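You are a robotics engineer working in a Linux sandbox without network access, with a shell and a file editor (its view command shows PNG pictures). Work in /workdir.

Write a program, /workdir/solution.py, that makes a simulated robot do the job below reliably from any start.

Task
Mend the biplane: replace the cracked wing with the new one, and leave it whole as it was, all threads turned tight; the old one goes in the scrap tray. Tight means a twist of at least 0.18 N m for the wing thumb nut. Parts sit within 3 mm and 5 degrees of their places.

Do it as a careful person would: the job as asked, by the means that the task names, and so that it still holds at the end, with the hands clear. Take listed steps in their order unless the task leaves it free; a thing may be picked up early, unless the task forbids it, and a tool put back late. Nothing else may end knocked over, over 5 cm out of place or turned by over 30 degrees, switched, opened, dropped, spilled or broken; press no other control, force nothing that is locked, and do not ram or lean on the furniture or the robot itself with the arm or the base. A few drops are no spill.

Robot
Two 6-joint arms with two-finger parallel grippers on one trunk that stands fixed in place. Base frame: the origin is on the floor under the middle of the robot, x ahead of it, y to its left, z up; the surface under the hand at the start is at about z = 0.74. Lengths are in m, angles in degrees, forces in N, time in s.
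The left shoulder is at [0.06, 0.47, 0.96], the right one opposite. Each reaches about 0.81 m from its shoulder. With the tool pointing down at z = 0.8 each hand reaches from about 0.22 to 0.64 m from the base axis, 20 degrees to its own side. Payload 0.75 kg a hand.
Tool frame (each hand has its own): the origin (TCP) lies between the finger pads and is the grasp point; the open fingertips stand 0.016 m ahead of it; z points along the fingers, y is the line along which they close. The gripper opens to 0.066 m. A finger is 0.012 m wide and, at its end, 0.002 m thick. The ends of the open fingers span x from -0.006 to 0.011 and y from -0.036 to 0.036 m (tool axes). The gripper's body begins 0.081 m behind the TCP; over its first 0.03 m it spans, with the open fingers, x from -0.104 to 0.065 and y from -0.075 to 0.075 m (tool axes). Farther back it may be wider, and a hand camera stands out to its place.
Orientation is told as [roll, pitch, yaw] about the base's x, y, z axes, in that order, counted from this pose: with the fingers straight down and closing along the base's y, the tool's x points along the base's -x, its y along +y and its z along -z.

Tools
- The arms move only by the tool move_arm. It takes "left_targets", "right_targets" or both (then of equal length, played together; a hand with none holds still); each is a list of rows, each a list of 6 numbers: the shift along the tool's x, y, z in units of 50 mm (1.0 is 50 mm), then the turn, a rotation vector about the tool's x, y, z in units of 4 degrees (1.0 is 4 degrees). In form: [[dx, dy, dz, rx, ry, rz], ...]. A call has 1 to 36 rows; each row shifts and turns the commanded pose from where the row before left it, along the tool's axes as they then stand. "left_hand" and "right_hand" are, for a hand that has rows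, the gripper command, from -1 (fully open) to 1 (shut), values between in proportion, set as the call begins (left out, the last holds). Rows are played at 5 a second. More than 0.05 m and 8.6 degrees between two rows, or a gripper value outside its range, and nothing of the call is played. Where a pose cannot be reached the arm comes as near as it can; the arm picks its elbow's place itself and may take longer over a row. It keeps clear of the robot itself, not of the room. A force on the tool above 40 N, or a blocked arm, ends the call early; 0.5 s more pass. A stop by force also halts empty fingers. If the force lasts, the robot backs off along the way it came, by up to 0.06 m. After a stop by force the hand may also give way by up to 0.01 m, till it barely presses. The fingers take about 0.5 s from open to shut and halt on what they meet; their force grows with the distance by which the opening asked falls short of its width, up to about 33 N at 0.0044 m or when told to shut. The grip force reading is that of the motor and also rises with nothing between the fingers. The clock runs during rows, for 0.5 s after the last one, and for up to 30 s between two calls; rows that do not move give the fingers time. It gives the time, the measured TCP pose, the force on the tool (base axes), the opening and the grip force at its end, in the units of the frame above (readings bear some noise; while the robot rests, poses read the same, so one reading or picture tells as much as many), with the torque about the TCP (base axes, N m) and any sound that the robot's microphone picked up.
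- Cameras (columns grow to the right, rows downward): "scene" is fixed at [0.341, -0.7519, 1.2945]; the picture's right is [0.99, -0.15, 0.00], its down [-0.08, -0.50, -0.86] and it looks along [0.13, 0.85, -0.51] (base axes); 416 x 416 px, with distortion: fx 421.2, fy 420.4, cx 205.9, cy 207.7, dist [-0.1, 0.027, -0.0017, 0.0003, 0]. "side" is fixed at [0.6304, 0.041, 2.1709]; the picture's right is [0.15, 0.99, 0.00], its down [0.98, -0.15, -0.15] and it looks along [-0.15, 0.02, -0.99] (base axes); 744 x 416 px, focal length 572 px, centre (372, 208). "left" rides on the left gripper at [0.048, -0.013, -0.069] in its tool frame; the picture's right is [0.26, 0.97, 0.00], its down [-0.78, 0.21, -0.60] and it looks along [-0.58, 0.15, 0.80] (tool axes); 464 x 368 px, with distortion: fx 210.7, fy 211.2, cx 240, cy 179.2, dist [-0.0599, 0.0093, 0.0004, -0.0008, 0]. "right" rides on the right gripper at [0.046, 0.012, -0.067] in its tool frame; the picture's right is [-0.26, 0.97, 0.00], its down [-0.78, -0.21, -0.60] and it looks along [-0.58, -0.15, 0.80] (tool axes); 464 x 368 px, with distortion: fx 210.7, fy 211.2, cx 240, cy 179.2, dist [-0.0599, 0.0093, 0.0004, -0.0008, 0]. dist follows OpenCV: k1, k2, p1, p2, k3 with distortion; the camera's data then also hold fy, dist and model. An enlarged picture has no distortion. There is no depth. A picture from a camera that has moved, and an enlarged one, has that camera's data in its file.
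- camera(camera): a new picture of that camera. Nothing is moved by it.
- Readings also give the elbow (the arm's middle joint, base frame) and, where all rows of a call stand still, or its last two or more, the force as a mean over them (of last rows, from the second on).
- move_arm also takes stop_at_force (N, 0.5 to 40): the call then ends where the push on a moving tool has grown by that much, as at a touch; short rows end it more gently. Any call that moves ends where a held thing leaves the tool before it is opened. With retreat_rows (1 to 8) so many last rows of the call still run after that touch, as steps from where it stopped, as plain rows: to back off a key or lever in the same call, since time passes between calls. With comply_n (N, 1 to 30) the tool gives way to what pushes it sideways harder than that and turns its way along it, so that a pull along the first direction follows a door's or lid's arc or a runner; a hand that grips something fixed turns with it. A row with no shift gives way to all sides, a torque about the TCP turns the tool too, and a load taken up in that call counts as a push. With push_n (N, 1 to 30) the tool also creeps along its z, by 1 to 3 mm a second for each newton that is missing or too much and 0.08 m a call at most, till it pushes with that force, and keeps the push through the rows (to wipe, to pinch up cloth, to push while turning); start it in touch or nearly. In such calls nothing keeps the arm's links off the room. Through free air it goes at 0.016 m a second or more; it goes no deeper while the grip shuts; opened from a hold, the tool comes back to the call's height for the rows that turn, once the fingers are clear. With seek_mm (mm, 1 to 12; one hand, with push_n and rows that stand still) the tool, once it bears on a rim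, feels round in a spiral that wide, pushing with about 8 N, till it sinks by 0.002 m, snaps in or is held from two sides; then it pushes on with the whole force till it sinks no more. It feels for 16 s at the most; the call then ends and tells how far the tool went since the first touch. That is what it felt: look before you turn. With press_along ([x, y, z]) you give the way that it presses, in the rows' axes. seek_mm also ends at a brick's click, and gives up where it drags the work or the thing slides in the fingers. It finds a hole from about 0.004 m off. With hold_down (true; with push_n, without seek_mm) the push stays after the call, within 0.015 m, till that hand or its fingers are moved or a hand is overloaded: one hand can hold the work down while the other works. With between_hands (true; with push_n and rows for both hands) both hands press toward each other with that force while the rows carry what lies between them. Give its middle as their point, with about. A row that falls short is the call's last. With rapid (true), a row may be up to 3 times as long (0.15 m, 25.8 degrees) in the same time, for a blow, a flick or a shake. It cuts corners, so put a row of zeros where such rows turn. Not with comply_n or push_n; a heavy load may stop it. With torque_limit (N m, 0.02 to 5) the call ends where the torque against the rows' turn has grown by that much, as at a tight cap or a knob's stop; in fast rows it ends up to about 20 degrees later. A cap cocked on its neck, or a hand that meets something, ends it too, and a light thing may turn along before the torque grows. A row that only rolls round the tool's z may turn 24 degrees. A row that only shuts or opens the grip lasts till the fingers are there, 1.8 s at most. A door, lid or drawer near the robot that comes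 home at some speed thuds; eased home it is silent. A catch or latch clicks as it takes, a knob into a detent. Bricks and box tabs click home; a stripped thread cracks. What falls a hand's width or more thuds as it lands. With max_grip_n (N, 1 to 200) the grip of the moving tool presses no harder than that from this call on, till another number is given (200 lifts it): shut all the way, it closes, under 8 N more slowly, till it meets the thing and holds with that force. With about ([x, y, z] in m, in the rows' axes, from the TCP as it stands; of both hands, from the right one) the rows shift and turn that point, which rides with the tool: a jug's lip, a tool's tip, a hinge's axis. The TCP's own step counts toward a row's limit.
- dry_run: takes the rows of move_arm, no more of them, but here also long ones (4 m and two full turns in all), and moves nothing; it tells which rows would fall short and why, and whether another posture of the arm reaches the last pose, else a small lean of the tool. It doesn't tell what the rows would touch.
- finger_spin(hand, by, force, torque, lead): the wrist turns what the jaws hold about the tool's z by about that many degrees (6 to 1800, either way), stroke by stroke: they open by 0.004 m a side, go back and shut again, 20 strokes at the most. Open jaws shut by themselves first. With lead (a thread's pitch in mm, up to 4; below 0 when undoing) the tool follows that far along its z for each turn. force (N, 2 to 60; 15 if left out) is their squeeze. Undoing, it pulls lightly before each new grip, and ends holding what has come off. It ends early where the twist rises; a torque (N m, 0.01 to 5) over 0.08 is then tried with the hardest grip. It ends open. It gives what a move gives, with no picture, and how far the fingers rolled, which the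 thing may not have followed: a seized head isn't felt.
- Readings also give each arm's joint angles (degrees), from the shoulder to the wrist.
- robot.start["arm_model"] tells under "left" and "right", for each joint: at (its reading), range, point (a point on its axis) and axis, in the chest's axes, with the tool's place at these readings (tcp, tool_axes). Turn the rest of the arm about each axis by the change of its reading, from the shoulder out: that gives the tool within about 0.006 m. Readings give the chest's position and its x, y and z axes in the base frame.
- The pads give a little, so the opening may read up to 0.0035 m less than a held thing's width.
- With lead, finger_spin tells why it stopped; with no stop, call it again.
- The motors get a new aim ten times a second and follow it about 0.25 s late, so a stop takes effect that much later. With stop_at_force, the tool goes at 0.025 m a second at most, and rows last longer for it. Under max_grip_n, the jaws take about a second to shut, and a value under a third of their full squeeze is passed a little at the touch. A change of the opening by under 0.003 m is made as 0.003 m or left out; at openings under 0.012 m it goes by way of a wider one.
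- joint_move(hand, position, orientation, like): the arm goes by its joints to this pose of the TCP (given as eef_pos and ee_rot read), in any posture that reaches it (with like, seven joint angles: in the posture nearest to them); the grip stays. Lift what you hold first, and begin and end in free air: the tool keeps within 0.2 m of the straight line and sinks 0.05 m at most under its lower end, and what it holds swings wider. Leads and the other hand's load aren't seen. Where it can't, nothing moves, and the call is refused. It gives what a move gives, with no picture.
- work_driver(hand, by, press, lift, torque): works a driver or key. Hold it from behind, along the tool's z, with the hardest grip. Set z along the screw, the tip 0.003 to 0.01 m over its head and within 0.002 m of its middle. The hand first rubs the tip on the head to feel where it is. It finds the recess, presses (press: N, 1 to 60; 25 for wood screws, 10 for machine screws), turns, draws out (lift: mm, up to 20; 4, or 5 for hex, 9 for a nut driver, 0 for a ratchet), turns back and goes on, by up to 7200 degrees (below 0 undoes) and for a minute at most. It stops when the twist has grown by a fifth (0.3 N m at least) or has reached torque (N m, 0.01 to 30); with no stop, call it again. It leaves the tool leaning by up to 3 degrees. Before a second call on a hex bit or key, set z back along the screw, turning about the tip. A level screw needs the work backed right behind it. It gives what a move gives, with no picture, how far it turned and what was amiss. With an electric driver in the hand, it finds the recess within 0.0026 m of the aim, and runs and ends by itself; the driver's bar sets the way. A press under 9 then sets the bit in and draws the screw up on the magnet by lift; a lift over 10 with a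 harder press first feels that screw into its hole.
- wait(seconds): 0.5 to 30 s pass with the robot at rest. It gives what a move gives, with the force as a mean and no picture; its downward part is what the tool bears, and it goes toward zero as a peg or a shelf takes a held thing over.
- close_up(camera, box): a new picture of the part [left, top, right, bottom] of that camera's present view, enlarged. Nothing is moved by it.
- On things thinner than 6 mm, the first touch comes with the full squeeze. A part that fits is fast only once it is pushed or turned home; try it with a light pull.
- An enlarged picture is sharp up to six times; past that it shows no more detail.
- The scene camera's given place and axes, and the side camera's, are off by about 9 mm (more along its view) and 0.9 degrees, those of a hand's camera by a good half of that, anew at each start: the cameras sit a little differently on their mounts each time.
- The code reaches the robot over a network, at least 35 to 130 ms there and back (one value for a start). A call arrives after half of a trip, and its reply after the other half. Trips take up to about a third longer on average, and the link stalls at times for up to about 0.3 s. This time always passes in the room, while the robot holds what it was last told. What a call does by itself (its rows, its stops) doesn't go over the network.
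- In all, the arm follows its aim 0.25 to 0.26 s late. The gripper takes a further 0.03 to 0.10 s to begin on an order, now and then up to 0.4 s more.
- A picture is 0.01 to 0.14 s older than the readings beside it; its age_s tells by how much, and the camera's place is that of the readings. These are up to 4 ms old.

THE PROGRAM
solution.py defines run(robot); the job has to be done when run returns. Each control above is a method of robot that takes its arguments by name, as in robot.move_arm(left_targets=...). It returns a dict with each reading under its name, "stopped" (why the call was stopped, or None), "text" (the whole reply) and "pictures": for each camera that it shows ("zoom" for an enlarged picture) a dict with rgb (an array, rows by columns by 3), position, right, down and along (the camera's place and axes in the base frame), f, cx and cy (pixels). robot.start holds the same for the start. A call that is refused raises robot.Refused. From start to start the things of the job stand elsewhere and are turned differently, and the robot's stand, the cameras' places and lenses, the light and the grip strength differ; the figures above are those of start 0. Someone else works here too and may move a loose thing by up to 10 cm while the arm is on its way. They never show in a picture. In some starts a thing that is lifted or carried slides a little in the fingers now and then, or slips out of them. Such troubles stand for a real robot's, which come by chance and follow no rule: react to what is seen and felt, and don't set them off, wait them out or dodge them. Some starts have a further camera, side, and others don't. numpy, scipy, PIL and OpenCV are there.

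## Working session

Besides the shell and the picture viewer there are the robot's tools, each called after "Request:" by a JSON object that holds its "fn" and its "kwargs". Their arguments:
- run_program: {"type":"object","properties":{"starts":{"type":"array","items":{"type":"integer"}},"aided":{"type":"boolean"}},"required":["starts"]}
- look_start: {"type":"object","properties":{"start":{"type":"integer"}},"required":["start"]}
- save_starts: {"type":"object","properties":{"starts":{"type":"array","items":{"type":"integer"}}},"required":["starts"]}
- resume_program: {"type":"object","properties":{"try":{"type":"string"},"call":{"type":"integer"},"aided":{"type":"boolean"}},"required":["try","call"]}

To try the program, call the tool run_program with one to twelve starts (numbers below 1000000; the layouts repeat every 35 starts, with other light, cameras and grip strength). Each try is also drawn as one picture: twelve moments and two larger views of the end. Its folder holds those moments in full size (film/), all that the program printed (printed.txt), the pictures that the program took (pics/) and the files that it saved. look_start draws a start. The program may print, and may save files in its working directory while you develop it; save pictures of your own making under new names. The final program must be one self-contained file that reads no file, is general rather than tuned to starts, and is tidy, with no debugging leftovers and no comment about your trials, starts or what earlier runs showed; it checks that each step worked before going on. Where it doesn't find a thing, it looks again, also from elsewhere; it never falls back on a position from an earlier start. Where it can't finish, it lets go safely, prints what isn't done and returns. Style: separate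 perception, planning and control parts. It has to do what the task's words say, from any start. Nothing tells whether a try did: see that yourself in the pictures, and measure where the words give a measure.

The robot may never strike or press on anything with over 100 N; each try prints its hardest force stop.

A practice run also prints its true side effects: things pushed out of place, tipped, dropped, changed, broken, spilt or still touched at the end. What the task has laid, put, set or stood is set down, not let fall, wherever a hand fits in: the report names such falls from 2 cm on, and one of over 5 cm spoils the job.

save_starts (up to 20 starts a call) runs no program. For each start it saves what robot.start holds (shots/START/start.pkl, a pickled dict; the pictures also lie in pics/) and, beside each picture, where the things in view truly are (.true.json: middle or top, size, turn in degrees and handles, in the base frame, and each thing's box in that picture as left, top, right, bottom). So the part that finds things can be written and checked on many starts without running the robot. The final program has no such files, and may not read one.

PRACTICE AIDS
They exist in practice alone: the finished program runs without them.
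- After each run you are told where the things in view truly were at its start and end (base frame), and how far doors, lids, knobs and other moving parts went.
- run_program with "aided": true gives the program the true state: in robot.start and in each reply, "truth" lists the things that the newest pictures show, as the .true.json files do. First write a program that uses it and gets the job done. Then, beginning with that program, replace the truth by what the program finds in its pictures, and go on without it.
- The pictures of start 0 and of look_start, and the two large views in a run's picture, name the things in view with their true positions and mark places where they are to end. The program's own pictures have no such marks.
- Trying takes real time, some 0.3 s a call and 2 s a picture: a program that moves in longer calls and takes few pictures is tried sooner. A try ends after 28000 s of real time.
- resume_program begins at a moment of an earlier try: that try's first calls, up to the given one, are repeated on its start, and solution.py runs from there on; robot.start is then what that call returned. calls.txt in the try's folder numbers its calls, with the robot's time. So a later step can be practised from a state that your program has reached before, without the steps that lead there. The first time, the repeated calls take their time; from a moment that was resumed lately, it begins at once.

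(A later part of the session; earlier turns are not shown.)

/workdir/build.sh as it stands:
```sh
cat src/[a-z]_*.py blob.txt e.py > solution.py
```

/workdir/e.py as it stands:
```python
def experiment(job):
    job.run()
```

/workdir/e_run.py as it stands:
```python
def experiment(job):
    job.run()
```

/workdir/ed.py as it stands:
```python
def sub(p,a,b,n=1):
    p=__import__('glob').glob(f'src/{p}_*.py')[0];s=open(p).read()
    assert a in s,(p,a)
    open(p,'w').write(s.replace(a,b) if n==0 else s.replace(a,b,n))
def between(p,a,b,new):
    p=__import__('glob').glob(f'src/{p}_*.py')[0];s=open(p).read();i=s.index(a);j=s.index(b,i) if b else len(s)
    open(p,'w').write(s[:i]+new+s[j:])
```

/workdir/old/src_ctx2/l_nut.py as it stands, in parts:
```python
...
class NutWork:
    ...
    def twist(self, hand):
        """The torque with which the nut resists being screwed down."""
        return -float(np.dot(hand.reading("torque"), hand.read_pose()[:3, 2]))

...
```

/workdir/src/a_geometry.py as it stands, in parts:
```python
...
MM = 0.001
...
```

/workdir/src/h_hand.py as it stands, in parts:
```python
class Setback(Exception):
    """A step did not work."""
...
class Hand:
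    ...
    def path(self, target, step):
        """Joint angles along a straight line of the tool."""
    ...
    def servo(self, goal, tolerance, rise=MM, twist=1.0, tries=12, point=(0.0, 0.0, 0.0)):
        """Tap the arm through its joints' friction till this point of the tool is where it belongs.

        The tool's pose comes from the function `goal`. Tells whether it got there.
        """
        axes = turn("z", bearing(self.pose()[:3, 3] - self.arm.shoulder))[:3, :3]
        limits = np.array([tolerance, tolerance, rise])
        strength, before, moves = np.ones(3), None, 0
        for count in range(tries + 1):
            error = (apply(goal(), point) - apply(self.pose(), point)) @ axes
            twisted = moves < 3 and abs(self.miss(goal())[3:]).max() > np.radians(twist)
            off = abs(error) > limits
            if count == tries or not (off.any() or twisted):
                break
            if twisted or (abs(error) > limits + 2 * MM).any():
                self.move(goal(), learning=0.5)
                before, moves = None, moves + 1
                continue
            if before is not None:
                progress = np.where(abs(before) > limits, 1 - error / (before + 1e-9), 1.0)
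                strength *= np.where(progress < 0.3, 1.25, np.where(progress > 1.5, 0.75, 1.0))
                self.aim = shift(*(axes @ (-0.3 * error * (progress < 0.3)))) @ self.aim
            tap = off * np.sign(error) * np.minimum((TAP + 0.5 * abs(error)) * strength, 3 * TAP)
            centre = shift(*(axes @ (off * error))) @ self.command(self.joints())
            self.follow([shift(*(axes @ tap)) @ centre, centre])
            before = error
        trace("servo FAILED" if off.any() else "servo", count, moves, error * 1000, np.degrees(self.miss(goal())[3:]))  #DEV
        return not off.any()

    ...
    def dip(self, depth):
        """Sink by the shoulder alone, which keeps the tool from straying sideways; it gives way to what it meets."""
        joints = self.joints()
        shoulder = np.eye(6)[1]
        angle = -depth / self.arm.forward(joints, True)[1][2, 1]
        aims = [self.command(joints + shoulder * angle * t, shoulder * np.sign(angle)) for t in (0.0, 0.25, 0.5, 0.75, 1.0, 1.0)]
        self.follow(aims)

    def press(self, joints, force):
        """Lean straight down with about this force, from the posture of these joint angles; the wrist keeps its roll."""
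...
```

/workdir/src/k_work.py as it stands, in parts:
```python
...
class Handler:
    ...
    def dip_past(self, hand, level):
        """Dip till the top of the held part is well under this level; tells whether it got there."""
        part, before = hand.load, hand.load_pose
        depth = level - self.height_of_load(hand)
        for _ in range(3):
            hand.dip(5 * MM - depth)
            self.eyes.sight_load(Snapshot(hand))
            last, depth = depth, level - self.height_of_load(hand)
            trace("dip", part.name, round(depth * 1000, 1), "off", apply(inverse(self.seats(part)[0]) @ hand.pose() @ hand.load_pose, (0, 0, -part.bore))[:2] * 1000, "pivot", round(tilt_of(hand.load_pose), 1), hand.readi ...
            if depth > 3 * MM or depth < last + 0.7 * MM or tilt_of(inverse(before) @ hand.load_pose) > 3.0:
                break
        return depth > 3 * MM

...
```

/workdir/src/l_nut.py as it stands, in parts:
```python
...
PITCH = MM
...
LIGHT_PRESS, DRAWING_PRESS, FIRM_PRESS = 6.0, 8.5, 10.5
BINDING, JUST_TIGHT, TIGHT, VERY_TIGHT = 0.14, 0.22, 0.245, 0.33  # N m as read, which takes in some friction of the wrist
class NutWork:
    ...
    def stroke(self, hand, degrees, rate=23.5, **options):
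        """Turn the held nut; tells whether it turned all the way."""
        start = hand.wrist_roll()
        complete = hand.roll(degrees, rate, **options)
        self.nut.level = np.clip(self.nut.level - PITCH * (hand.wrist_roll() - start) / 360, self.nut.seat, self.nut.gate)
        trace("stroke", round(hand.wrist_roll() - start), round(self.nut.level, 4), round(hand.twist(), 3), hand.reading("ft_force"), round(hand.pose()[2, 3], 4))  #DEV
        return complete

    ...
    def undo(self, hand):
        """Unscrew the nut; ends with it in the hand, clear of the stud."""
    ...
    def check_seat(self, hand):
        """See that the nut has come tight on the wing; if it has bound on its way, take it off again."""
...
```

```bash
cd /workdir; cat src/l_nut.py src/m_scrap.py src/n_job.py src/z_dev.py
```

```text
# =============================================================================
# Control: the thumb nut
# =============================================================================

PITCH = MM
ROLL_END = 162.0
TURNING_DEPTH = 8 * MM  # keeps the fingertips from rubbing on the wing
LIGHT_PRESS, DRAWING_PRESS, FIRM_PRESS = 6.0, 8.5, 10.5
BINDING, JUST_TIGHT, TIGHT, VERY_TIGHT = 0.14, 0.22, 0.245, 0.33  # N m as read, which takes in some friction of the wrist


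class NutWork:
    """Turns the thumb nut stroke by stroke, leaning on it so that the light plane does not turn along."""

    def __init__(self, handler):
        self.handler, self.scout, self.room = handler, handler.scout, handler.room
        self.kit, self.eyes, self.world, self.nut = handler.kit, handler.eyes, handler.world, handler.kit.nut
        self.on_thread = True

    def hold(self, hand, roll, depth):
        """The grasp on the nut that has the wrist at this roll."""
        hold = grasp(self.nut, depth=depth)
        return hold @ turn("z", roll - hand.wrist_roll(self.world.place(self.nut) @ hold))

    def stroke(self, hand, degrees, rate=23.5, **options):
        """Turn the held nut; tells whether it turned all the way."""
        start = hand.wrist_roll()
        complete = hand.roll(degrees, rate, **options)
        self.nut.level = np.clip(self.nut.level - PITCH * (hand.wrist_roll() - start) / 360, self.nut.seat, self.nut.gate)
        trace("stroke", round(hand.wrist_roll() - start), round(self.nut.level, 4), round(hand.twist(), 3), hand.reading("ft_force"), round(hand.pose()[2, 3], 4))  #DEV
        return complete

    def release(self, hand, width=OPEN):
        hand.press(hand.joints(), 0.0)
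        hand.let_go(width)

    def grip(self, hand, roll, depth=TURNING_DEPTH):
        """Take a new grip on the mounted nut, with the wrist at this roll."""
        if hand.load:
            self.release(hand, 0.045)
            hand.roll(roll - hand.wrist_roll())
            self.world.loosen(self.kit.plane, 0.001, 2.0)
            self.scout.check(hand, self.kit.plane)
            goal = self.world.place(self.nut) @ self.hold(hand, roll, depth)
            hand.servo(lambda: goal, MM, rise=1.5 * MM, twist=1.2, tries=8)
        else:
            self.handler.approach(hand, self.nut, lambda: self.hold(hand, roll, depth))
        hand.grip(self.nut, self.world.place(self.nut))

    def undo(self, hand):
        """Unscrew the nut; ends with it in the hand, clear of the stud."""
        nut = self.nut
        for _ in range(16):
            last_stroke = nut.level > nut.gate - 0.5 * PITCH
            self.grip(hand, ROLL_END, nut.depth - MM if last_stroke else TURNING_DEPTH)
            posture = hand.joints()
            if nut.level < nut.seat + 0.1 * PITCH:
                hand.press(posture, FIRM_PRESS)
                self.stroke(hand, -20.0, rate=3.0)
                if hand.twist() < -BINDING:
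                    nut.level = nut.seat
                    continue
            if nut.level < nut.gate or self.on_thread:
                hand.press(posture, LIGHT_PRESS)
                self.stroke(hand, -ROLL_END - hand.wrist_roll(), torque_limit=0.15)
            if last_stroke and self.comes_off(hand):
                return
        raise Setback("the thumb nut does not come off")

    def comes_off(self, hand):
        """Lift the nut; if the plane comes along, set it down again."""
        nut = self.nut
        hand.press(hand.joints(), 0.0)
        start = hand.pose()
        hand.load_pose = inverse(start) @ self.world.place(nut)
        nut.carrier, self.on_thread = None, False
        self.world.forget(nut)
        hand.ease(shift(z=0.016) @ start, step=0.004)
        self.world.loosen(self.kit.plane, 0.002, 3.0)
        rise = self.eyes.rise_of(Snapshot(hand), self.kit.upper_wing)
        if rise is not None and abs(rise) < 5 * MM:
            return True
        nut.carrier, self.on_thread = self.kit.plane, True
        self.world.known.append(nut)
        hand.ease(start, step=0.004)
        return False

    def carry_plane(self, hand, target):
        """Lift the plane a little by its tight nut, and set it down at this pose."""
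        plane, start = self.kit.plane, self.world.place(self.nut)
        ends = start, target @ inverse(self.world.place(plane)) @ start
        outward = bearing(hand.outward(start[:3, 3])) - yaw_of(start)
        holds = [grasp(self.nut, outward, lean) for lean in range(0, -36, -5)]
        holds = [hold for hold in holds if all(hand.reaches(shift(z=0.03) @ end @ hold, margin=2.0) for end in ends)]
        if not holds:
            raise Setback("the plane is out of reach")
        self.handler.approach(hand, self.nut, lambda: holds[0])
        hand.grip(self.nut, self.world.place(self.nut))
        goal = target @ inverse(self.world.place(plane)) @ hand.pose()
        hand.move(shift(z=0.01) @ hand.pose(), step=0.004)
        hand.move(shift(z=0.01) @ goal, step=0.005)
        hand.ease(goal, step=0.003)
        hand.let_go()
        self.world.put(plane, target, 0.005, 5.0)
        hand.move(hand.within_reach(shift(z=0.03) @ hand.pose()))
        if not self.eyes.sight_plane(Snapshot(hand)):
            self.scout.find(plane, target, hand)

    def start_thread(self, hand):
        which = self.handler.thread_on(hand)
        self.handler.enter_mounted(self.nut, self.handler.seats(self.nut)[which])
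        self.nut.level = self.nut.gate

    def run_down(self, hand):
        """Turn the held nut as far as the wrist rolls; tells whether it met its seat."""
        near_seat = self.nut.level < self.nut.seat + 1.3 * PITCH
        hand.press(hand.joints(), FIRM_PRESS)
        return not self.stroke(hand, ROLL_END - hand.wrist_roll(), 5.0 if near_seat else 23.5, torque_limit=0.12)

    def rubs(self, hand):
        """Whether the fingertips have slid down to the wing, where their friction would pass for the nut's."""
        return hand.pose()[2, 3] - FINGERTIP < self.kit.upper_wing.seat + MM

    def draw_up(self, hand, force):
        """Turn on by small steps; gives the most twist that the nut took over three steps in a row."""
        hand.press(hand.joints(), force)
        twists, most = [], 0.0
        while most < VERY_TIGHT and len(twists) < 24 and sum(twist > BINDING for twist in twists) < 12:
            hand.roll(3.0)
            if self.rubs(hand) or hand.reading("width") < self.nut.width - 2.5 * MM:
                break
            twists.append(hand.twist())
            most = max(most, sum(twists[-3:]) / 3)
        trace("draw up", force, round(most, 3), np.array(twists), hand.reading("ft_force"), hand.reading("finger_force"), hand.reading("width"), round(hand.pose()[2, 3], 4))  #DEV
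        return most

    def tighten(self, hand):
        """Run the nut down, and draw it up till it takes the full twist also with a new grip."""
        plane, force, draws, heading = self.kit.plane, DRAWING_PRESS, [], None
        for stroke in range(16):
            if stroke or not hand.load:
                self.grip(hand, -ROLL_END)
            if draws and abs(wrap(yaw_of(self.world.place(plane)) - heading)) > 4.0:
                force += 3.0
            if not draws and not self.run_down(hand):
                continue
            if hand.wrist_roll() > ROLL_END - 75:
                self.grip(hand, 0.0)
            heading = yaw_of(self.world.place(plane))
            most = self.draw_up(hand, force)
            self.world.loosen(plane, 0.001, 8.0)
            if most > BINDING:
                draws.append(most)
            if len(draws) > 1 and max(draws) >= (TIGHT if len(draws) < 4 else JUST_TIGHT):
                self.release(hand)
                self.nut.level = self.nut.seat
                hand.move(hand.within_reach(shift(z=0.04) @ hand.pose()))
                return
            if len(draws) == 5:
                break
        raise Setback("the thumb nut does not come tight")

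    def check_seat(self, hand):
        """See that the nut has come tight on the wing; if it has bound on its way, take it off again."""
        rise = self.eyes.rise_of(self.scout.check(hand, self.kit.plane), self.nut) or 0.0
        if rise > 3.5 * MM:
            self.nut.level = min(self.nut.seat + rise, self.nut.gate)
            self.undo(hand)
            raise Setback("the thumb nut bound before its seat")


# =============================================================================
# Control: passing the cracked wing to the other hand
# =============================================================================

MEETING_POINT = (0.36, 0.0, TABLE + 0.29)


def hand_over(giver, taker, eyes):
    """The giver holds the wing upright between the arms, and the taker grips it from its other face."""
    wing = giver.load
    hold = grasp(wing, 0.0 if giver.load_pose[0, 0] < 0 else 180.0, depth=2 * wing.height)
    giver.travel(down(*MEETING_POINT, 90 * giver.sign, 90) @ inverse(hold) @ inverse(giver.load_pose), LOOKOUT - 0.05)
    eyes.sight_load(Snapshot(giver))
    face = giver.pose() @ giver.load_pose @ shift(z=-wing.height) @ turn("x", 180)
    hold = hold @ shift(x=2 * wing.aside)
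    taker.move(face @ hold @ shift(z=-0.11))
    try:
        face = sight_face(taker, eyes, wing, face, grid(0.04, 0.04, (-0.02, 0.02)))
        taker.move(face @ hold @ shift(z=-0.04))
        face = sight_face(taker, eyes, wing, face, np.zeros((1, 3)))
        taker.ease(face @ hold, step=0.01)
        giver.play([STILL])
        taker.grip(wing, face)
    except Setback:
        taker.move(taker.pose() @ shift(z=-0.07))
        raise
    giver.let_go()
    giver.move(giver.pose() @ shift(z=-0.07))


def sight_face(hand, eyes, wing, face, shifts):
    """The pose of the wing in the other hand, searched for round these shifts of a guess."""
    shot = Snapshot(hand)
    shot.view.screen_off(shot.own_solids())
    for offset in sorted(shifts, key=norm):
        fit = eyes.fit_near(shot, wing.shape, inverse(shot.camera()) @ face @ shift(*offset), 0.024)
        if fit.good:
            trace("handover", fit.matched, round(fit.share, 2), to_vector(inverse(face) @ shot.camera() @ fit.placed) * S6)  #DEV
            return shot.camera() @ fit.placed
    raise Setback(f"the {hand.side} hand does not see the {wing.name}")


# =============================================================================
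# The job
# =============================================================================

ATTEMPTS = 6


class Job:
    def __init__(self, robot):
        self.link, self.kit = Link(robot), Kit()
        self.world = Map(self.kit.things)
        self.hands = [Hand(self.link, self.world, side) for side in SIDES]
        self.eyes = Eyes(self.kit, self.world)
        self.scout = Scout(self.hands, self.eyes)
        self.room = Room(self.world)
        self.handler = Handler(self.kit, self.scout, self.room)
        self.nut_work = NutWork(self.handler)
        self.worker = self.helper = self.plane_home = None
        self.missing = {}

    def steps(self):
        kit = self.kit
        return [("find the things", self.survey),
                ("bring the plane within reach", self.draw_plane_near),
                ("take off the thumb nut", self.take_off_nut),
                ("take off the upper wing", lambda: self.take_off(kit.upper_wing)),
                ("take off the cabin", lambda: self.take_off(kit.cabin)),
                ("put the cracked wing in the scrap tray", self.scrap_old_wing),
                ("put on the new wing", lambda: self.put_on(kit.new_wing)),
                ("put on the cabin", lambda: self.put_on(kit.cabin)),
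                ("put on the upper wing", lambda: self.put_on(kit.upper_wing)),
                ("put on and tighten the thumb nut", self.put_on_nut),
                ("put the plane back in its place", self.return_plane)]

    def survey(self):
        kit, world = self.kit, self.world
        shots = [shot for hand in self.hands[::-1] for shot in self.scout.tour(hand)]
        for part in kit.mounted():
            world.put(part, np.eye(4), 0.3 * MM, 2.0)
            world.forget(part)
        for thing in (kit.new_wing, kit.plane):
            if not self.scout.search(thing, shots):
                raise Setback(f"the {thing.name} is nowhere to be seen")
        world.known += kit.mounted()
        if not any(self.eyes.locate(shot, kit.tray) for shot in shots) and not self.scout.search(kit.tray, shots):
            raise Setback("the scrap tray is nowhere to be seen")
        self.helper = self.scout.nearer_hand(world.place(kit.tray))
        self.worker, = (hand for hand in self.hands if hand is not self.helper)
        for shot in shots:
            for thing in (kit.new_wing, kit.plane, kit.tray):
                self.eyes.sight_any(shot, thing)
        self.scout.confirm(self.helper, kit.tray)
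        for hand in self.hands:
            self.room.heights[hand] = self.eyes.table_heights([shot for shot in shots if shot.hand is hand])

    def draw_plane_near(self):
        self.scout.confirm(self.worker, self.kit.plane)
        place = self.world.place(self.kit.plane)
        if self.plane_home is None:
            self.plane_home = place
        excess = self.worker.radius(place[:3, 3]) - EASY_REACH
        if excess > 0.008:
            self.nut_work.carry_plane(self.worker, shift(*-excess * self.worker.outward(place[:3, 3])) @ place)
            if self.worker.radius(self.world.place(self.kit.plane)[:3, 3]) > EASY_REACH + 0.012:
                raise Setback("the plane did not come along")

    def plane_is_home(self):
        way = inverse(self.plane_home) @ self.world.place(self.kit.plane)
        return norm(apply(way, PLANE_MIDDLE) - PLANE_MIDDLE) < 0.035 and abs(yaw_of(way)) < 20

    def return_plane(self):
        self.scout.confirm(self.worker, self.kit.plane)
        if not self.plane_is_home():
            self.nut_work.carry_plane(self.worker, self.plane_home)
            if not self.plane_is_home():
                raise Setback("the plane did not come along")

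    def take_off_nut(self):
        kit = self.kit
        for part in (kit.upper_wing, kit.cabin):
            self.room.reserve(self.worker, part, self.world.place(kit.plane)[:3, 3])
        if kit.nut.carrier:
            self.nut_work.undo(self.worker)
        self.take_off(kit.nut)

    def take_off(self, part):
        if self.worker.load is not part and not self.is_clear_of_plane(part):
            self.handler.pick(self.worker, part)
            self.handler.taken_from[part] = None
        if self.worker.load is part:
            self.handler.park(self.worker)

    def is_clear_of_plane(self, part):
        places = [self.world.place(thing)[:2, 3] for thing in (part, self.kit.plane)]
        return part.slant is None and norm(places[0] - places[1]) > 0.17

    def scrap_old_wing(self):
        wing, tray, hand = self.kit.old_wing, self.kit.tray, self.helper
        if not hand.load and not self.worker.load:
            at_hand = not wing.carrier and self.scout.nearer_hand(self.world.place(wing)) is hand
            self.handler.pick(hand if at_hand else self.worker, wing)
        if self.worker.load:
            hand_over(self.worker, hand, self.eyes)
        self.handler.taken_from[wing] = None
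        self.scout.confirm(hand, tray)
        places = [at_height(self.world.place(tray), TRAY_FLOOR + wing.height) @ turn("z", yaw) for yaw in (0, 180)]
        best = self.room.best_tool(hand, [place @ inverse(hand.load_pose) for place in places], but=[tray])
        self.handler.put(hand, places[best], TRAY_FLOOR, within=tray)
        for thing in (tray, wing):
            self.scout.confirm(hand, thing)
        corners = apply(inverse(self.world.place(tray)) @ self.world.place(wing), np.vstack(wing.shape.solids))
        trace("in tray", abs(corners[:, :2]).max(0) * 1000, wing.slant is None)  #DEV
        if wing.slant is not None or (abs(corners[:, :2]) > tray.shape.patch.max(0)).any():
            raise Setback("the cracked wing does not lie in the scrap tray")

    def put_on(self, part):
        if part.carrier and part.slant is None:
            return
        if self.worker.load is not part:
            self.handler.pick(self.worker, part, self.handler.seats(part))
        self.handler.mount(self.worker)

    def put_on_nut(self):
        nut = self.kit.nut
        if not nut.carrier:
            if self.worker.load is not nut:
                self.handler.pick(self.worker, nut)
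            self.nut_work.start_thread(self.worker)
        self.nut_work.tighten(self.worker)
        self.nut_work.check_seat(self.worker)

    def recover(self, setback):
        """Get ready to try a step again: empty the hands if need be, and find what is missing."""
        if isinstance(setback, Dropped) and not setback.thing.carrier:
            self.world.put(setback.thing, setback.last_place)
            self.world.forget(setback.thing)
        if type(setback) is Lost or isinstance(setback, Dropped) and not setback.thing.carrier:
            self.missing[setback.thing] = setback.last_place
        for hand in self.hands:
            if type(setback) is not Lost or hand.load and hand.load.carrier:
                self.handler.unload(hand)
        for thing, last_place in list(self.missing.items()):
            plane_was = self.world.place(self.kit.plane)
            either_hand = thing is self.kit.old_wing and not thing.carrier
            self.scout.find(thing, last_place, self.scout.nearer_hand(last_place) if either_hand else self.worker)
            if self.plane_home is not None:
                self.plane_home = self.world.place(self.kit.plane) @ inverse(plane_was) @ self.plane_home
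            report_found(self, thing)  #DEV
            del self.missing[thing]

    def attempt(self, step):
        setback = None
        for _ in range(ATTEMPTS):
            try:
                if setback:
                    self.recover(setback)
                return step()
            except Setback as trouble:
                print(f"Setback: {trouble}.")
                trace("SETBACK", trouble, getattr(trouble, "last_place", np.eye(4))[:3, 3] * 1000)  #DEV
                setback = trouble
        raise setback

    def withdraw(self):
        """Set down what the hands hold, and take them clear of the work."""
        for hand in self.hands:
            for _ in range(ATTEMPTS):
                try:
                    self.handler.unload(hand)
                    self.scout.rest(hand)
                    break
                except Setback as trouble:
                    print(f"Setback: {trouble}.")

    def run(self):
        steps = self.steps()
        for number, (name, step) in enumerate(steps):
            if skip(self, number, name): continue  #DEV
            try:
                self.attempt(step)
            except Setback:
                print("Not done: " + "; ".join(name for name, _ in steps[number:]) + ".")
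                break
        self.withdraw()


import pickle, sys, time, io, zlib, base64
np.set_printoptions(precision=2, suppress=True, linewidth=200)
S6=np.array([1000,1000,1000,57.3,57.3,57.3])
LOG = []; BASE=[0]; TRUTH = {}; FIRST=[0]; LAST=[99]; AIDED=[False]; BLOB=None
OUT = open('out.txt', 'w')
def trace(*a): print(len(LOG)+BASE[0], *a, file=OUT, flush=True)
_call = Link.call
def _logged(self, name, **k):
    r = _call(self, name, **k)
    keep = dict(r) if name=='camera' else {a:b for a,b in r.items() if a!='pictures'}
    LOG.append((len(LOG) + 1+BASE[0], name, k, keep, {a: b for a, b in self.readings.items() if a != 'pictures'}))
    for t in r.get('truth') or []:
        if 'centre' in t: TRUTH[t['name']] = t
    x=extra(r) if name=='move_arm' else ''
    if any(w in x.lower() for w in('sound','heard','thud','click','crack')): trace('TEXT',x)
    return r
Link.call = _logged
NAMES={'biplane':'biplane fuselage','cabin':'red cabin block','thumb nut':'wing thumb nut'}
def truth(name):
    t = TRUTH[NAMES.get(name,name)]; return flat(t['centre'][0], t['centre'][1], t['foot_top_z'][1], t['yaw'])
def extra(r):
    return ' | '.join(l for l in r['text'].split('\n') if not l.startswith(('left_', 'right_', 'chest', 'time', 'left joints', 'right joints')))
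def tt(*names): trace('   truth',[(n,TRUTH[n]['centre'],TRUTH[n]['yaw'],TRUTH[n]['tilt']) for n in names or TRUTH if n in TRUTH])
def probe(hand,part,tag):
    if not AIDED[0]: return
    hand.link.picture(hand.side)
    t=TRUTH.get(NAMES.get(part.name,part.name));f=TRUTH.get('biplane fuselage')
    if t and f:
        F=flat(*f['centre'],f['yaw']);d=apply(inverse(F),t['centre'])*1000-(0,-33.6,0)
        trace('PROBE',tag,part.name,'off',d[:2].round(1),'z',t['foot_top_z'],'yaw',wrap(t['yaw']-f['yaw'],180),'tilt',t['tilt'],'plane',f['centre'],f['yaw'],f['tilt'])
class Dump(pickle.Pickler):
    def persistent_id(self,o):
        if isinstance(o,type) and globals().get(o.__name__) is o and o.__module__==Job.__module__: return o.__name__
        if o is self.robot: return 'robot'
        if isinstance(o,dict) and 'rgb' in o: return 'none'
class Load(pickle.Unpickler):
    def persistent_load(self,n): return self.robot if n=='robot' else None if n=='none' else globals()[n]
def skip(job,number,name):
    if number<FIRST[0] or number>LAST[0]: return True
    trace('=====',number,name,'t',job.link.readings['time'])
    f=open(f'ck_{number}.pkl','wb');pickle.dump((len(LOG)+BASE[0],number),f);d=Dump(f);d.robot=job.link.robot;d.dump((job,TRUTH));f.close()
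    return False
def report_found(job,thing):
    p=job.world.place(thing);t=TRUTH.get(NAMES.get(thing.name,thing.name),{})
    trace('FOUND',thing.name,p[:3,3]*1000,round(yaw_of(p)),round(tilt_of(p)),'truth',[t.get(k) for k in('centre','yaw','tilt','foot_top_z')])
def run(robot):
    AIDED[0]='truth' in robot.start
    for t in robot.start.get('truth', []):
        if 'centre' in t: TRUTH[t['name']] = t
    try:
        if BLOB:
            f=io.BytesIO(zlib.decompress(base64.b64decode(BLOB)));BASE[0],FIRST[0]=pickle.load(f);l=Load(f);l.robot=robot;job,T=l.load();job.link.readings=robot.start
            for k,v in T.items(): TRUTH.setdefault(k,v)
        else: job=Job(robot)
        experiment(job)
    except Exception:
        import traceback; trace(traceback.format_exc()); print('EXC',traceback.format_exc().split('\n')[-2])
    finally: pickle.dump((robot.start, LOG), open('log.pkl', 'wb'))
```

```bash
cd /workdir; cp -r src old/src_ctx5; cat ed.py; cat sum.sh; cat lint.py | head -30; cat blob.py; cat an.py; ls runs | tail -12; ls runs/034_start62 | head -30
```

```text
def sub(p,a,b,n=1):
    p=__import__('glob').glob(f'src/{p}_*.py')[0];s=open(p).read()
    assert a in s,(p,a)
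    open(p,'w').write(s.replace(a,b) if n==0 else s.replace(a,b,n))
def between(p,a,b,new):
    p=__import__('glob').glob(f'src/{p}_*.py')[0];s=open(p).read();i=s.index(a);j=s.index(b,i) if b else len(s)
    open(p,'w').write(s[:i]+new+s[j:])
# usage: sh sum.sh RUNGLOB [extra grep -v pattern]
for x in runs/$1*; do echo "== $x"; grep -v -E " move | update | servo [0-9]| load |guess|facing|spot${2:+|$2}" $x/out.txt | grep -v -E '^ +(File|[~^]|[a-z])' | cut -c1-190; done
import ast,builtins,sys
t=ast.parse(open(sys.argv[1] if len(sys.argv)>1 else 'solution.py').read())
D=set(dir(builtins));U={};A=set();AU=set()
for n in ast.walk(t):
    if isinstance(n,(ast.FunctionDef,ast.ClassDef)): D.add(n.name);A.add(n.name)
    elif isinstance(n,ast.arg): D.add(n.arg)
    elif isinstance(n,ast.alias): D.add((n.asname or n.name).split('.')[0])
    elif isinstance(n,ast.ExceptHandler) and n.name: D.add(n.name)
    elif isinstance(n,ast.Name):
        if isinstance(n.ctx,ast.Load): U.setdefault(n.id,n.lineno)
        else: D.add(n.id)
    elif isinstance(n,ast.Attribute): (AU if isinstance(n.ctx,ast.Load) else A).add(n.attr)
print('undefined',{k:v for k,v in U.items() if k not in D})
print('unused',sorted(k for k in (D|A)-set(dir(builtins)) if k not in U and k not in AU and not k.startswith('_')))
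import sys,pickle,base64,zlib,glob
f=glob.glob(f'runs/{sys.argv[1]}*/ck_{sys.argv[2]}.pkl')[0]
open('blob.txt','w').write('BLOB=%r\n'%base64.b64encode(zlib.compress(open(f,'rb').read())).decode());print(f,'call',pickle.load(open(f,'rb')))
import pickle,sys,glob,os,numpy as np
src=''.join(open(f).read() for f in sorted(glob.glob('src/[a-y]_*.py')))
exec(compile(src,'all','exec'))
np.set_printoptions(precision=3, suppress=True, linewidth=200)
from mont import mont
S6=np.array([1000,1000,1000,57.3,57.3,57.3])
def bgr(v): return v.rgb[...,::-1].astype(np.uint8).copy()
def draw(v,items,k=2,crop=None):
    im=cv2.resize(bgr(v),None,fx=k,fy=k,interpolation=cv2.INTER_CUBIC)
    for shape,placed,screens in items:
        if screens is not None: v.screens=screens
        E=shape.edges(inverse(placed)[:3,3]);P=apply(placed,E[:,:3]);sh=v.shows(P);px,nm,fo=find_edges(v,E,placed,2,.7);U=v.project(P)
        ok=fo&(abs(((U-px)*nm).sum(1))<.8)
        for u,s,o in zip(U,sh,ok): cv2.circle(im,(int((u[0]+.5)*k),int((u[1]+.5)*k)),1,(255,0,255) if not s else (0,255,0) if o else (0,0,255),-1)
    return im if crop is None else im[crop[1]*k:crop[3]*k,crop[0]*k:crop[2]*k]
def trace(*a):
    if VERBOSE[0]: print(*a)
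VERBOSE=[True]
def extra(r): return ''
class FR: pass
def loadrun(d):
    st,L=pickle.load(open(glob.glob(f'runs/{d}')[0]+'/log.pkl','rb')); r=FR(); r.start=st
    T={}
    for x in [st]+[l[3] for l in L]:
        for t in x.get('truth') or []:
            if 'centre' in t: T.setdefault(t['name'],t)
    return Link(r),L,T
def tpose(t): return flat(t['centre'][0], t['centre'][1], t['foot_top_z'][1], t['yaw'])
def pics(L): return [(n,k['camera'],View(r['pictures'][k['camera']]),rd) for n,name,k,r,rd in L if name=='camera']
def snap(h,v,rd):
    h.link.readings=rd;h.link.picture=lambda c:v;return Snapshot(h)
import io
class Load(pickle.Unpickler):
    def persistent_load(self,n): return self.robot if n=='robot' else None if n=='none' else globals()[n]
def loadck(d,k):
    st,L=pickle.load(open(glob.glob(f'runs/{d}')[0]+'/log.pkl','rb'));r=FR();r.start=st
    f=open(glob.glob(f'runs/{d}')[0]+f'/ck_{k}.pkl','rb');pickle.load(f);l=Load(f);l.robot=r;job,T=l.load()
    return job,{x[0]:x for x in L},T
def shot_at(job,L,n):
    _,name,k,r,rd=L[n];h=job.hands[SIDES.index(k['camera'])];return snap(h,View(r['pictures'][k['camera']]),rd)
def probe(*a): pass
032_start58
032_start59
032_start60
033_start60
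034_start56
034_start59
034_start61
034_start62
034_start63
034_start64
034_start66
034_start67
calls.txt
ck_0.pkl
ck_1.pkl
ck_2.pkl
ck_3.pkl
film
film.png
log.pkl
out.txt
pics
printed.txt
solution.py
```

```bash
cd /workdir; cat > tmp/e1.py <<'EOF'
import sys; sys.path.insert(0,'.')
from ed import *
between('l','    def check_seat(self, hand):',None,'')
sub('l','''        nut = self.nut
        for _ in range(16):
            last_stroke''','''        nut, stuck = self.nut, True
        for _ in range(16):
            last_stroke''')
sub('l','''            if nut.level < nut.seat + 0.1 * PITCH:
                hand.press(posture, FIRM_PRESS)
                self.stroke(hand, -20.0, rate=3.0)
                if hand.twist() < -BINDING:
                    nut.level = nut.seat
                    continue
''','''            if stuck:
                level = nut.level
                hand.press(posture, FIRM_PRESS)
                self.stroke(hand, -20.0, rate=3.0)
                stuck = hand.twist() < -BINDING
                if stuck:
                    nut.level = level
                    continue
''')
sub('l','''            if most > BINDING:
                draws.append(most)
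''','''            if most > BINDING:
                draws.append(most)
            if most > JUST_TIGHT and self.nut.level > self.nut.seat + 2 * PITCH:
                self.undo(hand)
                raise Setback("the thumb nut bound before its seat")
''')
sub('l','''        raise Setback("the thumb nut does not come tight")

''','''        raise Setback("the thumb nut does not come tight")


''')
sub('n','        self.nut_work.check_seat(self.worker)\n','')
sub('k','hand.dip(5 * MM - depth)','hand.dip(5.5 * MM - depth)')
sub('k','return depth > 3 * MM','return depth > 2.2 * MM')
sub('h','''        for count in range(tries + 1):
            error =''','''        for count in range(tries + 3):
            error =''')
sub('h','''            if count == tries or not (off.any() or twisted):
                break
            if twisted or (abs(error) > limits + 2 * MM).any():
''','''            far = (abs(error) > limits + 2 * MM).any()
            if count >= tries + 2 * far or not (off.any() or twisted):
                break
            if twisted or far:
''')
EOF
python3 tmp/e1.py; cp e_run.py e.py; : > blob.txt; sh build.sh; python3 lint.py; tail -c 600 src/l_nut.py; for r in 49 57 62 63; do for d in runs/03*_start$r; do echo $d; cat $d/printed.txt | head -20; done; done
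```

```text
undefined {}
unused ['persistent_id', 'persistent_load', 'sys', 'time', 'truth', 'tt']
              draws.append(most)
            if most > JUST_TIGHT and self.nut.level > self.nut.seat + 2 * PITCH:
                self.undo(hand)
                raise Setback("the thumb nut bound before its seat")
            if len(draws) > 1 and max(draws) >= (TIGHT if len(draws) < 4 else JUST_TIGHT):
                self.release(hand)
                self.nut.level = self.nut.seat
                hand.move(hand.within_reach(shift(z=0.04) @ hand.pose()))
                return
            if len(draws) == 5:
                break
        raise Setback("the thumb nut does not come tight")


runs/03*_start49
runs/032_start57
Setback: the cabin slipped out of the fingers.
Setback: the thumb nut does not come tight.
runs/034_start62
Setback: the fingers did not close on the thumb nut.
Setback: the upper wing slipped out of the fingers.
Setback: the upper wing is not where it was last seen.
Setback: the upper wing is not where it was last seen.
Setback: the upper wing is not where it was last seen.
Setback: the upper wing is not where it was last seen.
Setback: the upper wing is not where it was last seen.
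Not done: take off the upper wing; take off the cabin; put the cracked wing in the scrap tray; put on the new wing; put on the cabin; put on the upper wing; put on and tighten the thumb nut; put the plane back in its place.
runs/034_start63
Setback: the new wing slipped out of the fingers.
Setback: the upper wing may not sit on its seat.cat: 'runs/03*_start49/printed.txt': No such file or directory
```

```bash
cd /workdir; for d in runs/034*; do echo $d; grep -B1 "draw up" $d/out.txt | grep -E "stroke" | head -1 | cut -c1-120; done; grep -l "SETBACK.*slipped" runs/*/out.txt; grep "SETBACK.*slipped" runs/*/out.txt | cut -c1-200
```

```text
runs/034_start56
411 stroke 156 0.859 -0.124 [-3.4, 3.6, 0.4] 0.8661
runs/034_start59
444 stroke 56 0.859 -0.162 [-5.6, 6.2, -1.1] 0.8657
runs/034_start61
527 stroke 7 0.859 -0.178 [2.7, -2.2, 1.1] 0.8661
runs/034_start62
runs/034_start63
494 stroke 139 0.859 -0.171 [-2.1, 4.0, -0.7] 0.8662
runs/034_start64
462 stroke 142 0.859 -0.141 [0.0, 0.6, 2.2] 0.8682
runs/034_start66
369 stroke 156 0.859 -0.129 [1.9, -1.0, 2.9] 0.8677
runs/034_start67
413 stroke 143 0.859 -0.124 [3.2, -3.3, 2.8] 0.866
runs/027_start49/out.txt
runs/032_start57/out.txt
runs/034_start62/out.txt
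runs/034_start63/out.txt
runs/027_start49/out.txt:112 SETBACK the thumb nut slipped out of the fingers [385.96 252.93 923.52]
runs/032_start57/out.txt:158 SETBACK the cabin slipped out of the fingers [399.97  89.28 882.14]
runs/034_start62/out.txt:163 SETBACK the upper wing slipped out of the fingers [399.88  47.81 927.03]
runs/034_start63/out.txt:235 SETBACK the new wing slipped out of the fingers [377.54  17.87 813.85]
```

Request:
{"fn": "run_program", "kwargs": {"starts": [68,69,70,71,72,73,74,76,77,78]}}

```text
start 68: the program ran to its end; ended at 699 s after 445 calls; force stops 0; side effects: none; picture: runs/035_start68/film.png
truly, at the start (base frame, m): biplane fuselage middle [0.411, 0.02, 0.799], turned 179.0 degrees; new wing middle [0.567, 0.212, 0.757], turned -79.0 degrees; red cabin block middle [0.412, 0.054, 0.822], turned 179.0 degrees; upper wing middle [0.412, 0.054, 0.822], turned 179.0 degrees; wing thumb nut middle [0.412, 0.054, 0.852], turned 179.0 degrees; cracked wing middle [0.412, 0.054, 0.801], turned 179.0 degrees; scrap tray top [0.55, -0.3, 0.744], turned -90.0 degrees; scrap tray middle [0.55, -0.3, 0.751], turned -90.0 degrees; wing rest middle [0.567, 0.212, 0.747], turned -79.0 degrees
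truly, at the end (base frame, m): biplane fuselage middle [0.408, 0.026, 0.799], turned 178.0 degrees; new wing middle [0.409, 0.06, 0.801], turned -2.0 degrees; red cabin block middle [0.41, 0.06, 0.822], turned 178.0 degrees; upper wing middle [0.409, 0.06, 0.822], turned 178.0 degrees; wing thumb nut middle [0.409, 0.06, 0.852], turned 119.0 degrees; cracked wing middle [0.551, -0.298, 0.747], turned 90.0 degrees; scrap tray top [0.55, -0.3, 0.744], turned -90.0 degrees; scrap tray middle [0.55, -0.3, 0.751], turned -90.0 degrees

start 69: the program ran to its end; ended at 727 s after 335 calls; force stops 0; side effects: none; picture: runs/035_start69/film.png
truly, at the start (base frame, m): biplane fuselage middle [0.433, 0.004, 0.799], turned 137.0 degrees; new wing middle [0.412, 0.252, 0.757], turned -73.0 degrees; red cabin block middle [0.456, 0.029, 0.822], turned 137.0 degrees; upper wing middle [0.456, 0.029, 0.822], turned 137.0 degrees; wing thumb nut middle [0.456, 0.029, 0.852], turned 137.0 degrees; cracked wing middle [0.456, 0.029, 0.801], turned 137.0 degrees; scrap tray top [0.45, -0.3, 0.744], turned -90.0 degrees; wing rest middle [0.412, 0.252, 0.747], turned -73.0 degrees; scrap tray middle [0.45, -0.3, 0.751], turned -90.0 degrees; leaflet middle [0.722, 0.02, 0.873], turned -84.0 degrees
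truly, at the end (base frame, m): biplane fuselage middle [0.401, 0.044, 0.799], turned 140.0 degrees; new wing middle [0.412, 0.252, 0.757], turned -73.0 degrees; red cabin block middle [0.308, 0.258, 0.758], turned -165.0 degrees; upper wing middle [0.395, 0.481, 0.764], turned -135.0 degrees; wing thumb nut middle [0.548, 0.458, 0.746], turned 119.0 degrees; cracked wing middle [0.482, 0.01, 0.763], turned 69.0 degrees; scrap tray top [0.45, -0.3, 0.744], turned -90.0 degrees; scrap tray middle [0.45, -0.3, 0.751], turned -90.0 degrees; wing rest middle [0.412, 0.252, 0.747], turned -73.0 degrees
Setback: the cracked wing slipped out of the fingers.
Setback: the cracked wing is not where it was last seen.
Setback: the cracked wing is nowhere to be seen.
Setback: the cracked wing is nowhere to be seen.
Setback: the cracked wing is nowhere to be seen.
Setback: the cracked wing is nowhere to be seen.
Not done: put the cracked wing in the scrap tray; put on the new wing; put on the cabin; put on the upper wing; put on and tighten the thumb nut; put the plane back in its place.

start 70: the program ran to its end; ended at 661 s after 402 calls; force stops 0; side effects: none; picture: runs/035_start70/film.png
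truly, at the start (base frame, m): biplane fuselage middle [0.451, 0.126, 0.799], turned 140.0 degrees; new wing middle [0.472, 0.361, 0.757], turned -72.0 degrees; red cabin block middle [0.473, 0.152, 0.822], turned 140.0 degrees; upper wing middle [0.473, 0.152, 0.822], turned 140.0 degrees; wing thumb nut middle [0.473, 0.152, 0.852], turned 140.0 degrees; cracked wing middle [0.473, 0.152, 0.801], turned 140.0 degrees; scrap tray top [0.55, -0.2, 0.744], turned -90.0 degrees; scrap tray middle [0.55, -0.2, 0.751], turned -90.0 degrees
truly, at the end (base frame, m): biplane fuselage middle [0.448, 0.132, 0.799], turned 137.0 degrees; new wing middle [0.47, 0.157, 0.801], turned 137.0 degrees; red cabin block middle [0.47, 0.157, 0.822], turned 137.0 degrees; upper wing middle [0.47, 0.157, 0.822], turned 137.0 degrees; wing thumb nut middle [0.471, 0.157, 0.852], turned -39.0 degrees; cracked wing middle [0.563, -0.202, 0.747], turned -91.0 degrees; scrap tray top [0.55, -0.2, 0.744], turned -90.0 degrees; wing rest middle [0.473, 0.361, 0.747], turned -72.0 degrees

start 71: the program ran to its end; ended at 714 s after 486 calls; force stops 0; side effects: none; picture: runs/035_start71/film.png
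truly, at the start (base frame, m): biplane fuselage middle [0.45, 0.014, 0.799], turned -114.0 degrees; new wing middle [0.412, 0.241, 0.757], turned -116.0 degrees; red cabin block middle [0.419, 0.027, 0.822], turned -114.0 degrees; upper wing middle [0.419, 0.027, 0.822], turned -114.0 degrees; wing thumb nut middle [0.419, 0.027, 0.852], turned -114.0 degrees; cracked wing middle [0.419, 0.027, 0.801], turned -114.0 degrees; scrap tray top [0.5, -0.3, 0.744], turned -90.0 degrees; wing rest middle [0.412, 0.241, 0.747], turned -116.0 degrees; leaflet middle [0.737, 0.112, 0.873], turned -77.0 degrees; scrap tray middle [0.5, -0.3, 0.751], turned -90.0 degrees
truly, at the end (base frame, m): biplane fuselage middle [0.426, 0.028, 0.799], turned -124.0 degrees; new wing middle [0.397, 0.046, 0.801], turned -124.0 degrees; red cabin block middle [0.398, 0.047, 0.822], turned -124.0 degrees; upper wing middle [0.397, 0.046, 0.822], turned -125.0 degrees; wing thumb nut middle [0.398, 0.047, 0.852], turned 55.0 degrees; cracked wing middle [0.503, -0.298, 0.747], turned -90.0 degrees; scrap tray top [0.502, -0.3, 0.744], turned -90.0 degrees; wing rest middle [0.411, 0.241, 0.747], turned -116.0 degrees; scrap tray middle [0.502, -0.3, 0.751], turned -90.0 degrees

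start 72: the program ran to its end; ended at 816 s after 584 calls; force stops 1, the hardest at 40 N; side effects: none; picture: runs/035_start72/film.png
truly, at the start (base frame, m): biplane fuselage middle [0.396, -0.002, 0.799], turned -131.0 degrees; new wing middle [0.482, 0.268, 0.757], turned -83.0 degrees; red cabin block middle [0.371, 0.02, 0.822], turned -131.0 degrees; upper wing middle [0.371, 0.02, 0.822], turned -131.0 degrees; wing thumb nut middle [0.371, 0.02, 0.852], turned -131.0 degrees; cracked wing middle [0.371, 0.02, 0.801], turned -131.0 degrees; scrap tray top [0.5, -0.35, 0.744], turned -90.0 degrees; wing rest middle [0.482, 0.268, 0.747], turned -83.0 degrees
truly, at the end (base frame, m): biplane fuselage middle [0.365, 0.018, 0.799], turned -147.0 degrees; new wing middle [0.347, 0.046, 0.801], turned 32.0 degrees; red cabin block middle [0.347, 0.046, 0.822], turned -148.0 degrees; upper wing middle [0.346, 0.046, 0.822], turned -148.0 degrees; wing thumb nut middle [0.346, 0.046, 0.852], turned -114.0 degrees; cracked wing middle [0.501, -0.349, 0.747], turned -90.0 degrees; scrap tray top [0.5, -0.35, 0.744], turned -90.0 degrees; scrap tray middle [0.5, -0.35, 0.751], turned -90.0 degrees; wing rest middle [0.482, 0.268, 0.747], turned -83.0 degrees
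Setback: the cabin may not sit on its seat.
Setback: the upper wing may not sit on its seat.

start 73: the program ran to its end; ended at 812 s after 577 calls; force stops 0; side effects: none; picture: runs/035_start73/film.png
truly, at the start (base frame, m): biplane fuselage middle [0.539, 0.145, 0.799], turned 128.0 degrees; new wing middle [0.588, 0.382, 0.757], turned -88.0 degrees; red cabin block middle [0.566, 0.166, 0.822], turned 128.0 degrees; upper wing middle [0.566, 0.166, 0.822], turned 128.0 degrees; wing thumb nut middle [0.566, 0.166, 0.852], turned 128.0 degrees; cracked wing middle [0.566, 0.166, 0.801], turned 128.0 degrees; scrap tray top [0.55, -0.2, 0.744], turned -90.0 degrees; scrap tray middle [0.55, -0.2, 0.751], turned -90.0 degrees; wing rest middle [0.588, 0.382, 0.747], turned -88.0 degrees
truly, at the end (base frame, m): biplane fuselage middle [0.512, 0.161, 0.799], turned 147.0 degrees; new wing middle [0.531, 0.189, 0.801], turned 147.0 degrees; red cabin block middle [0.53, 0.189, 0.822], turned 147.0 degrees; upper wing middle [0.531, 0.189, 0.822], turned 147.0 degrees; wing thumb nut middle [0.531, 0.189, 0.852], turned -62.0 degrees; cracked wing middle [0.551, -0.197, 0.747], turned -90.0 degrees; scrap tray top [0.548, -0.2, 0.744], turned -90.0 degrees; wing rest middle [0.589, 0.382, 0.747], turned -89.0 degrees
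Setback: the fingers did not close on the thumb nut.
Setback: the cabin may not sit on its seat.
Setback: the upper wing has turned in the fingers.

start 74: the program ran to its end; ended at 662 s after 405 calls; force stops 0; side effects: none; picture: runs/035_start74/film.png
truly, at the start (base frame, m): biplane fuselage middle [0.385, 0.092, 0.799], turned -166.0 degrees; new wing middle [0.424, 0.362, 0.757], turned -79.0 degrees; red cabin block middle [0.377, 0.125, 0.822], turned -166.0 degrees; upper wing middle [0.377, 0.125, 0.822], turned -166.0 degrees; wing thumb nut middle [0.377, 0.125, 0.852], turned -166.0 degrees; cracked wing middle [0.377, 0.125, 0.801], turned -166.0 degrees; scrap tray top [0.5, -0.25, 0.744], turned -90.0 degrees; scrap tray middle [0.5, -0.25, 0.751], turned -90.0 degrees; leaflet middle [0.696, 0.006, 0.873], turned -96.0 degrees
truly, at the end (base frame, m): biplane fuselage middle [0.378, 0.1, 0.799], turned -169.0 degrees; new wing middle [0.371, 0.133, 0.801], turned 9.0 degrees; red cabin block middle [0.371, 0.133, 0.822], turned -170.0 degrees; upper wing middle [0.371, 0.133, 0.822], turned -171.0 degrees; wing thumb nut middle [0.371, 0.133, 0.852], turned -22.0 degrees; cracked wing middle [0.5, -0.248, 0.747], turned -90.0 degrees; scrap tray top [0.501, -0.25, 0.744], turned -90.0 degrees; wing rest middle [0.422, 0.362, 0.747], turned -80.0 degrees; scrap tray middle [0.501, -0.25, 0.751], turned -90.0 degrees
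Setback: the upper wing is not where it was last seen.

start 76: the program ran to its end; ended at 635 s after 401 calls; force stops 0; side effects: none; picture: runs/035_start76/film.png
truly, at the start (base frame, m): biplane fuselage middle [0.458, 0.135, 0.799], turned 166.0 degrees; new wing middle [0.477, 0.364, 0.757], turned -90.0 degrees; red cabin block middle [0.466, 0.167, 0.822], turned 166.0 degrees; upper wing middle [0.466, 0.167, 0.822], turned 166.0 degrees; wing thumb nut middle [0.466, 0.167, 0.852], turned 166.0 degrees; cracked wing middle [0.466, 0.167, 0.801], turned 166.0 degrees; scrap tray top [0.5, -0.2, 0.744], turned -90.0 degrees; scrap tray middle [0.5, -0.2, 0.751], turned -90.0 degrees; wing rest middle [0.477, 0.364, 0.747], turned -90.0 degrees
truly, at the end (base frame, m): biplane fuselage middle [0.454, 0.138, 0.799], turned 163.0 degrees; new wing middle [0.464, 0.171, 0.801], turned 163.0 degrees; red cabin block middle [0.464, 0.17, 0.822], turned 163.0 degrees; upper wing middle [0.464, 0.17, 0.822], turned 163.0 degrees; wing thumb nut middle [0.463, 0.17, 0.852], turned -15.0 degrees; cracked wing middle [0.5, -0.199, 0.747], turned -90.0 degrees; scrap tray top [0.5, -0.2, 0.744], turned -90.0 degrees; wing rest middle [0.478, 0.364, 0.747], turned -91.0 degrees

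start 77: the program ran to its end; ended at 658 s after 416 calls; force stops 0; side effects: none; picture: runs/035_start77/film.png
truly, at the start (base frame, m): biplane fuselage middle [0.374, 0.206, 0.799], turned -178.0 degrees; new wing middle [0.606, 0.336, 0.757], turned -69.0 degrees; red cabin block middle [0.373, 0.24, 0.822], turned -178.0 degrees; upper wing middle [0.373, 0.24, 0.822], turned -178.0 degrees; wing thumb nut middle [0.373, 0.24, 0.852], turned -178.0 degrees; cracked wing middle [0.373, 0.24, 0.801], turned -178.0 degrees; scrap tray top [0.5, -0.2, 0.744], turned -90.0 degrees; scrap tray middle [0.5, -0.2, 0.751], turned -90.0 degrees; wing rest middle [0.606, 0.336, 0.747], turned -69.0 degrees
truly, at the end (base frame, m): biplane fuselage middle [0.36, 0.211, 0.799], turned 175.0 degrees; new wing middle [0.363, 0.245, 0.801], turned 174.0 degrees; red cabin block middle [0.363, 0.245, 0.822], turned 173.0 degrees; upper wing middle [0.363, 0.245, 0.822], turned 174.0 degrees; wing thumb nut middle [0.364, 0.245, 0.852], turned -36.0 degrees; cracked wing middle [0.502, -0.199, 0.747], turned -90.0 degrees; scrap tray top [0.5, -0.2, 0.744], turned -90.0 degrees

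start 78: the program ran to its end; ended at 589 s after 408 calls; force stops 0; side effects: none; picture: runs/035_start78/film.png
truly, at the start (base frame, m): biplane fuselage middle [0.374, 0.123, 0.799], turned -160.0 degrees; new wing middle [0.477, 0.371, 0.757], turned -61.0 degrees; red cabin block middle [0.362, 0.155, 0.822], turned -160.0 degrees; upper wing middle [0.362, 0.155, 0.822], turned -160.0 degrees; wing thumb nut middle [0.362, 0.155, 0.852], turned -160.0 degrees; cracked wing middle [0.362, 0.155, 0.801], turned -160.0 degrees; scrap tray top [0.5, -0.15, 0.744], turned -90.0 degrees; wing rest middle [0.477, 0.371, 0.747], turned -61.0 degrees; scrap tray middle [0.5, -0.15, 0.751], turned -90.0 degrees; leaflet middle [0.688, 0.255, 0.873], turned -98.0 degrees
truly, at the end (base frame, m): biplane fuselage middle [0.377, 0.137, 0.799], turned -149.0 degrees; new wing middle [0.36, 0.166, 0.801], turned -149.0 degrees; red cabin block middle [0.36, 0.166, 0.822], turned -149.0 degrees; upper wing middle [0.36, 0.166, 0.822], turned -149.0 degrees; wing thumb nut middle [0.36, 0.166, 0.852], turned 0.0 degrees; cracked wing middle [0.502, -0.149, 0.747], turned -90.0 degrees; scrap tray top [0.5, -0.15, 0.744], turned -90.0 degrees; wing rest middle [0.476, 0.37, 0.747], turned -61.0 degrees
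Setback: the thumb nut slipped out of the fingers.
Setback: the fingers did not close on the thumb nut.
Setback: the fingers did not close on the thumb nut.
Setback: the fingers did not close on the thumb nut.
Setback: the fingers did not close on the thumb nut.
Setback: the fingers did not close on the thumb nut.
Not done: put on and tighten the thumb nut; put the plane back in its place.
```

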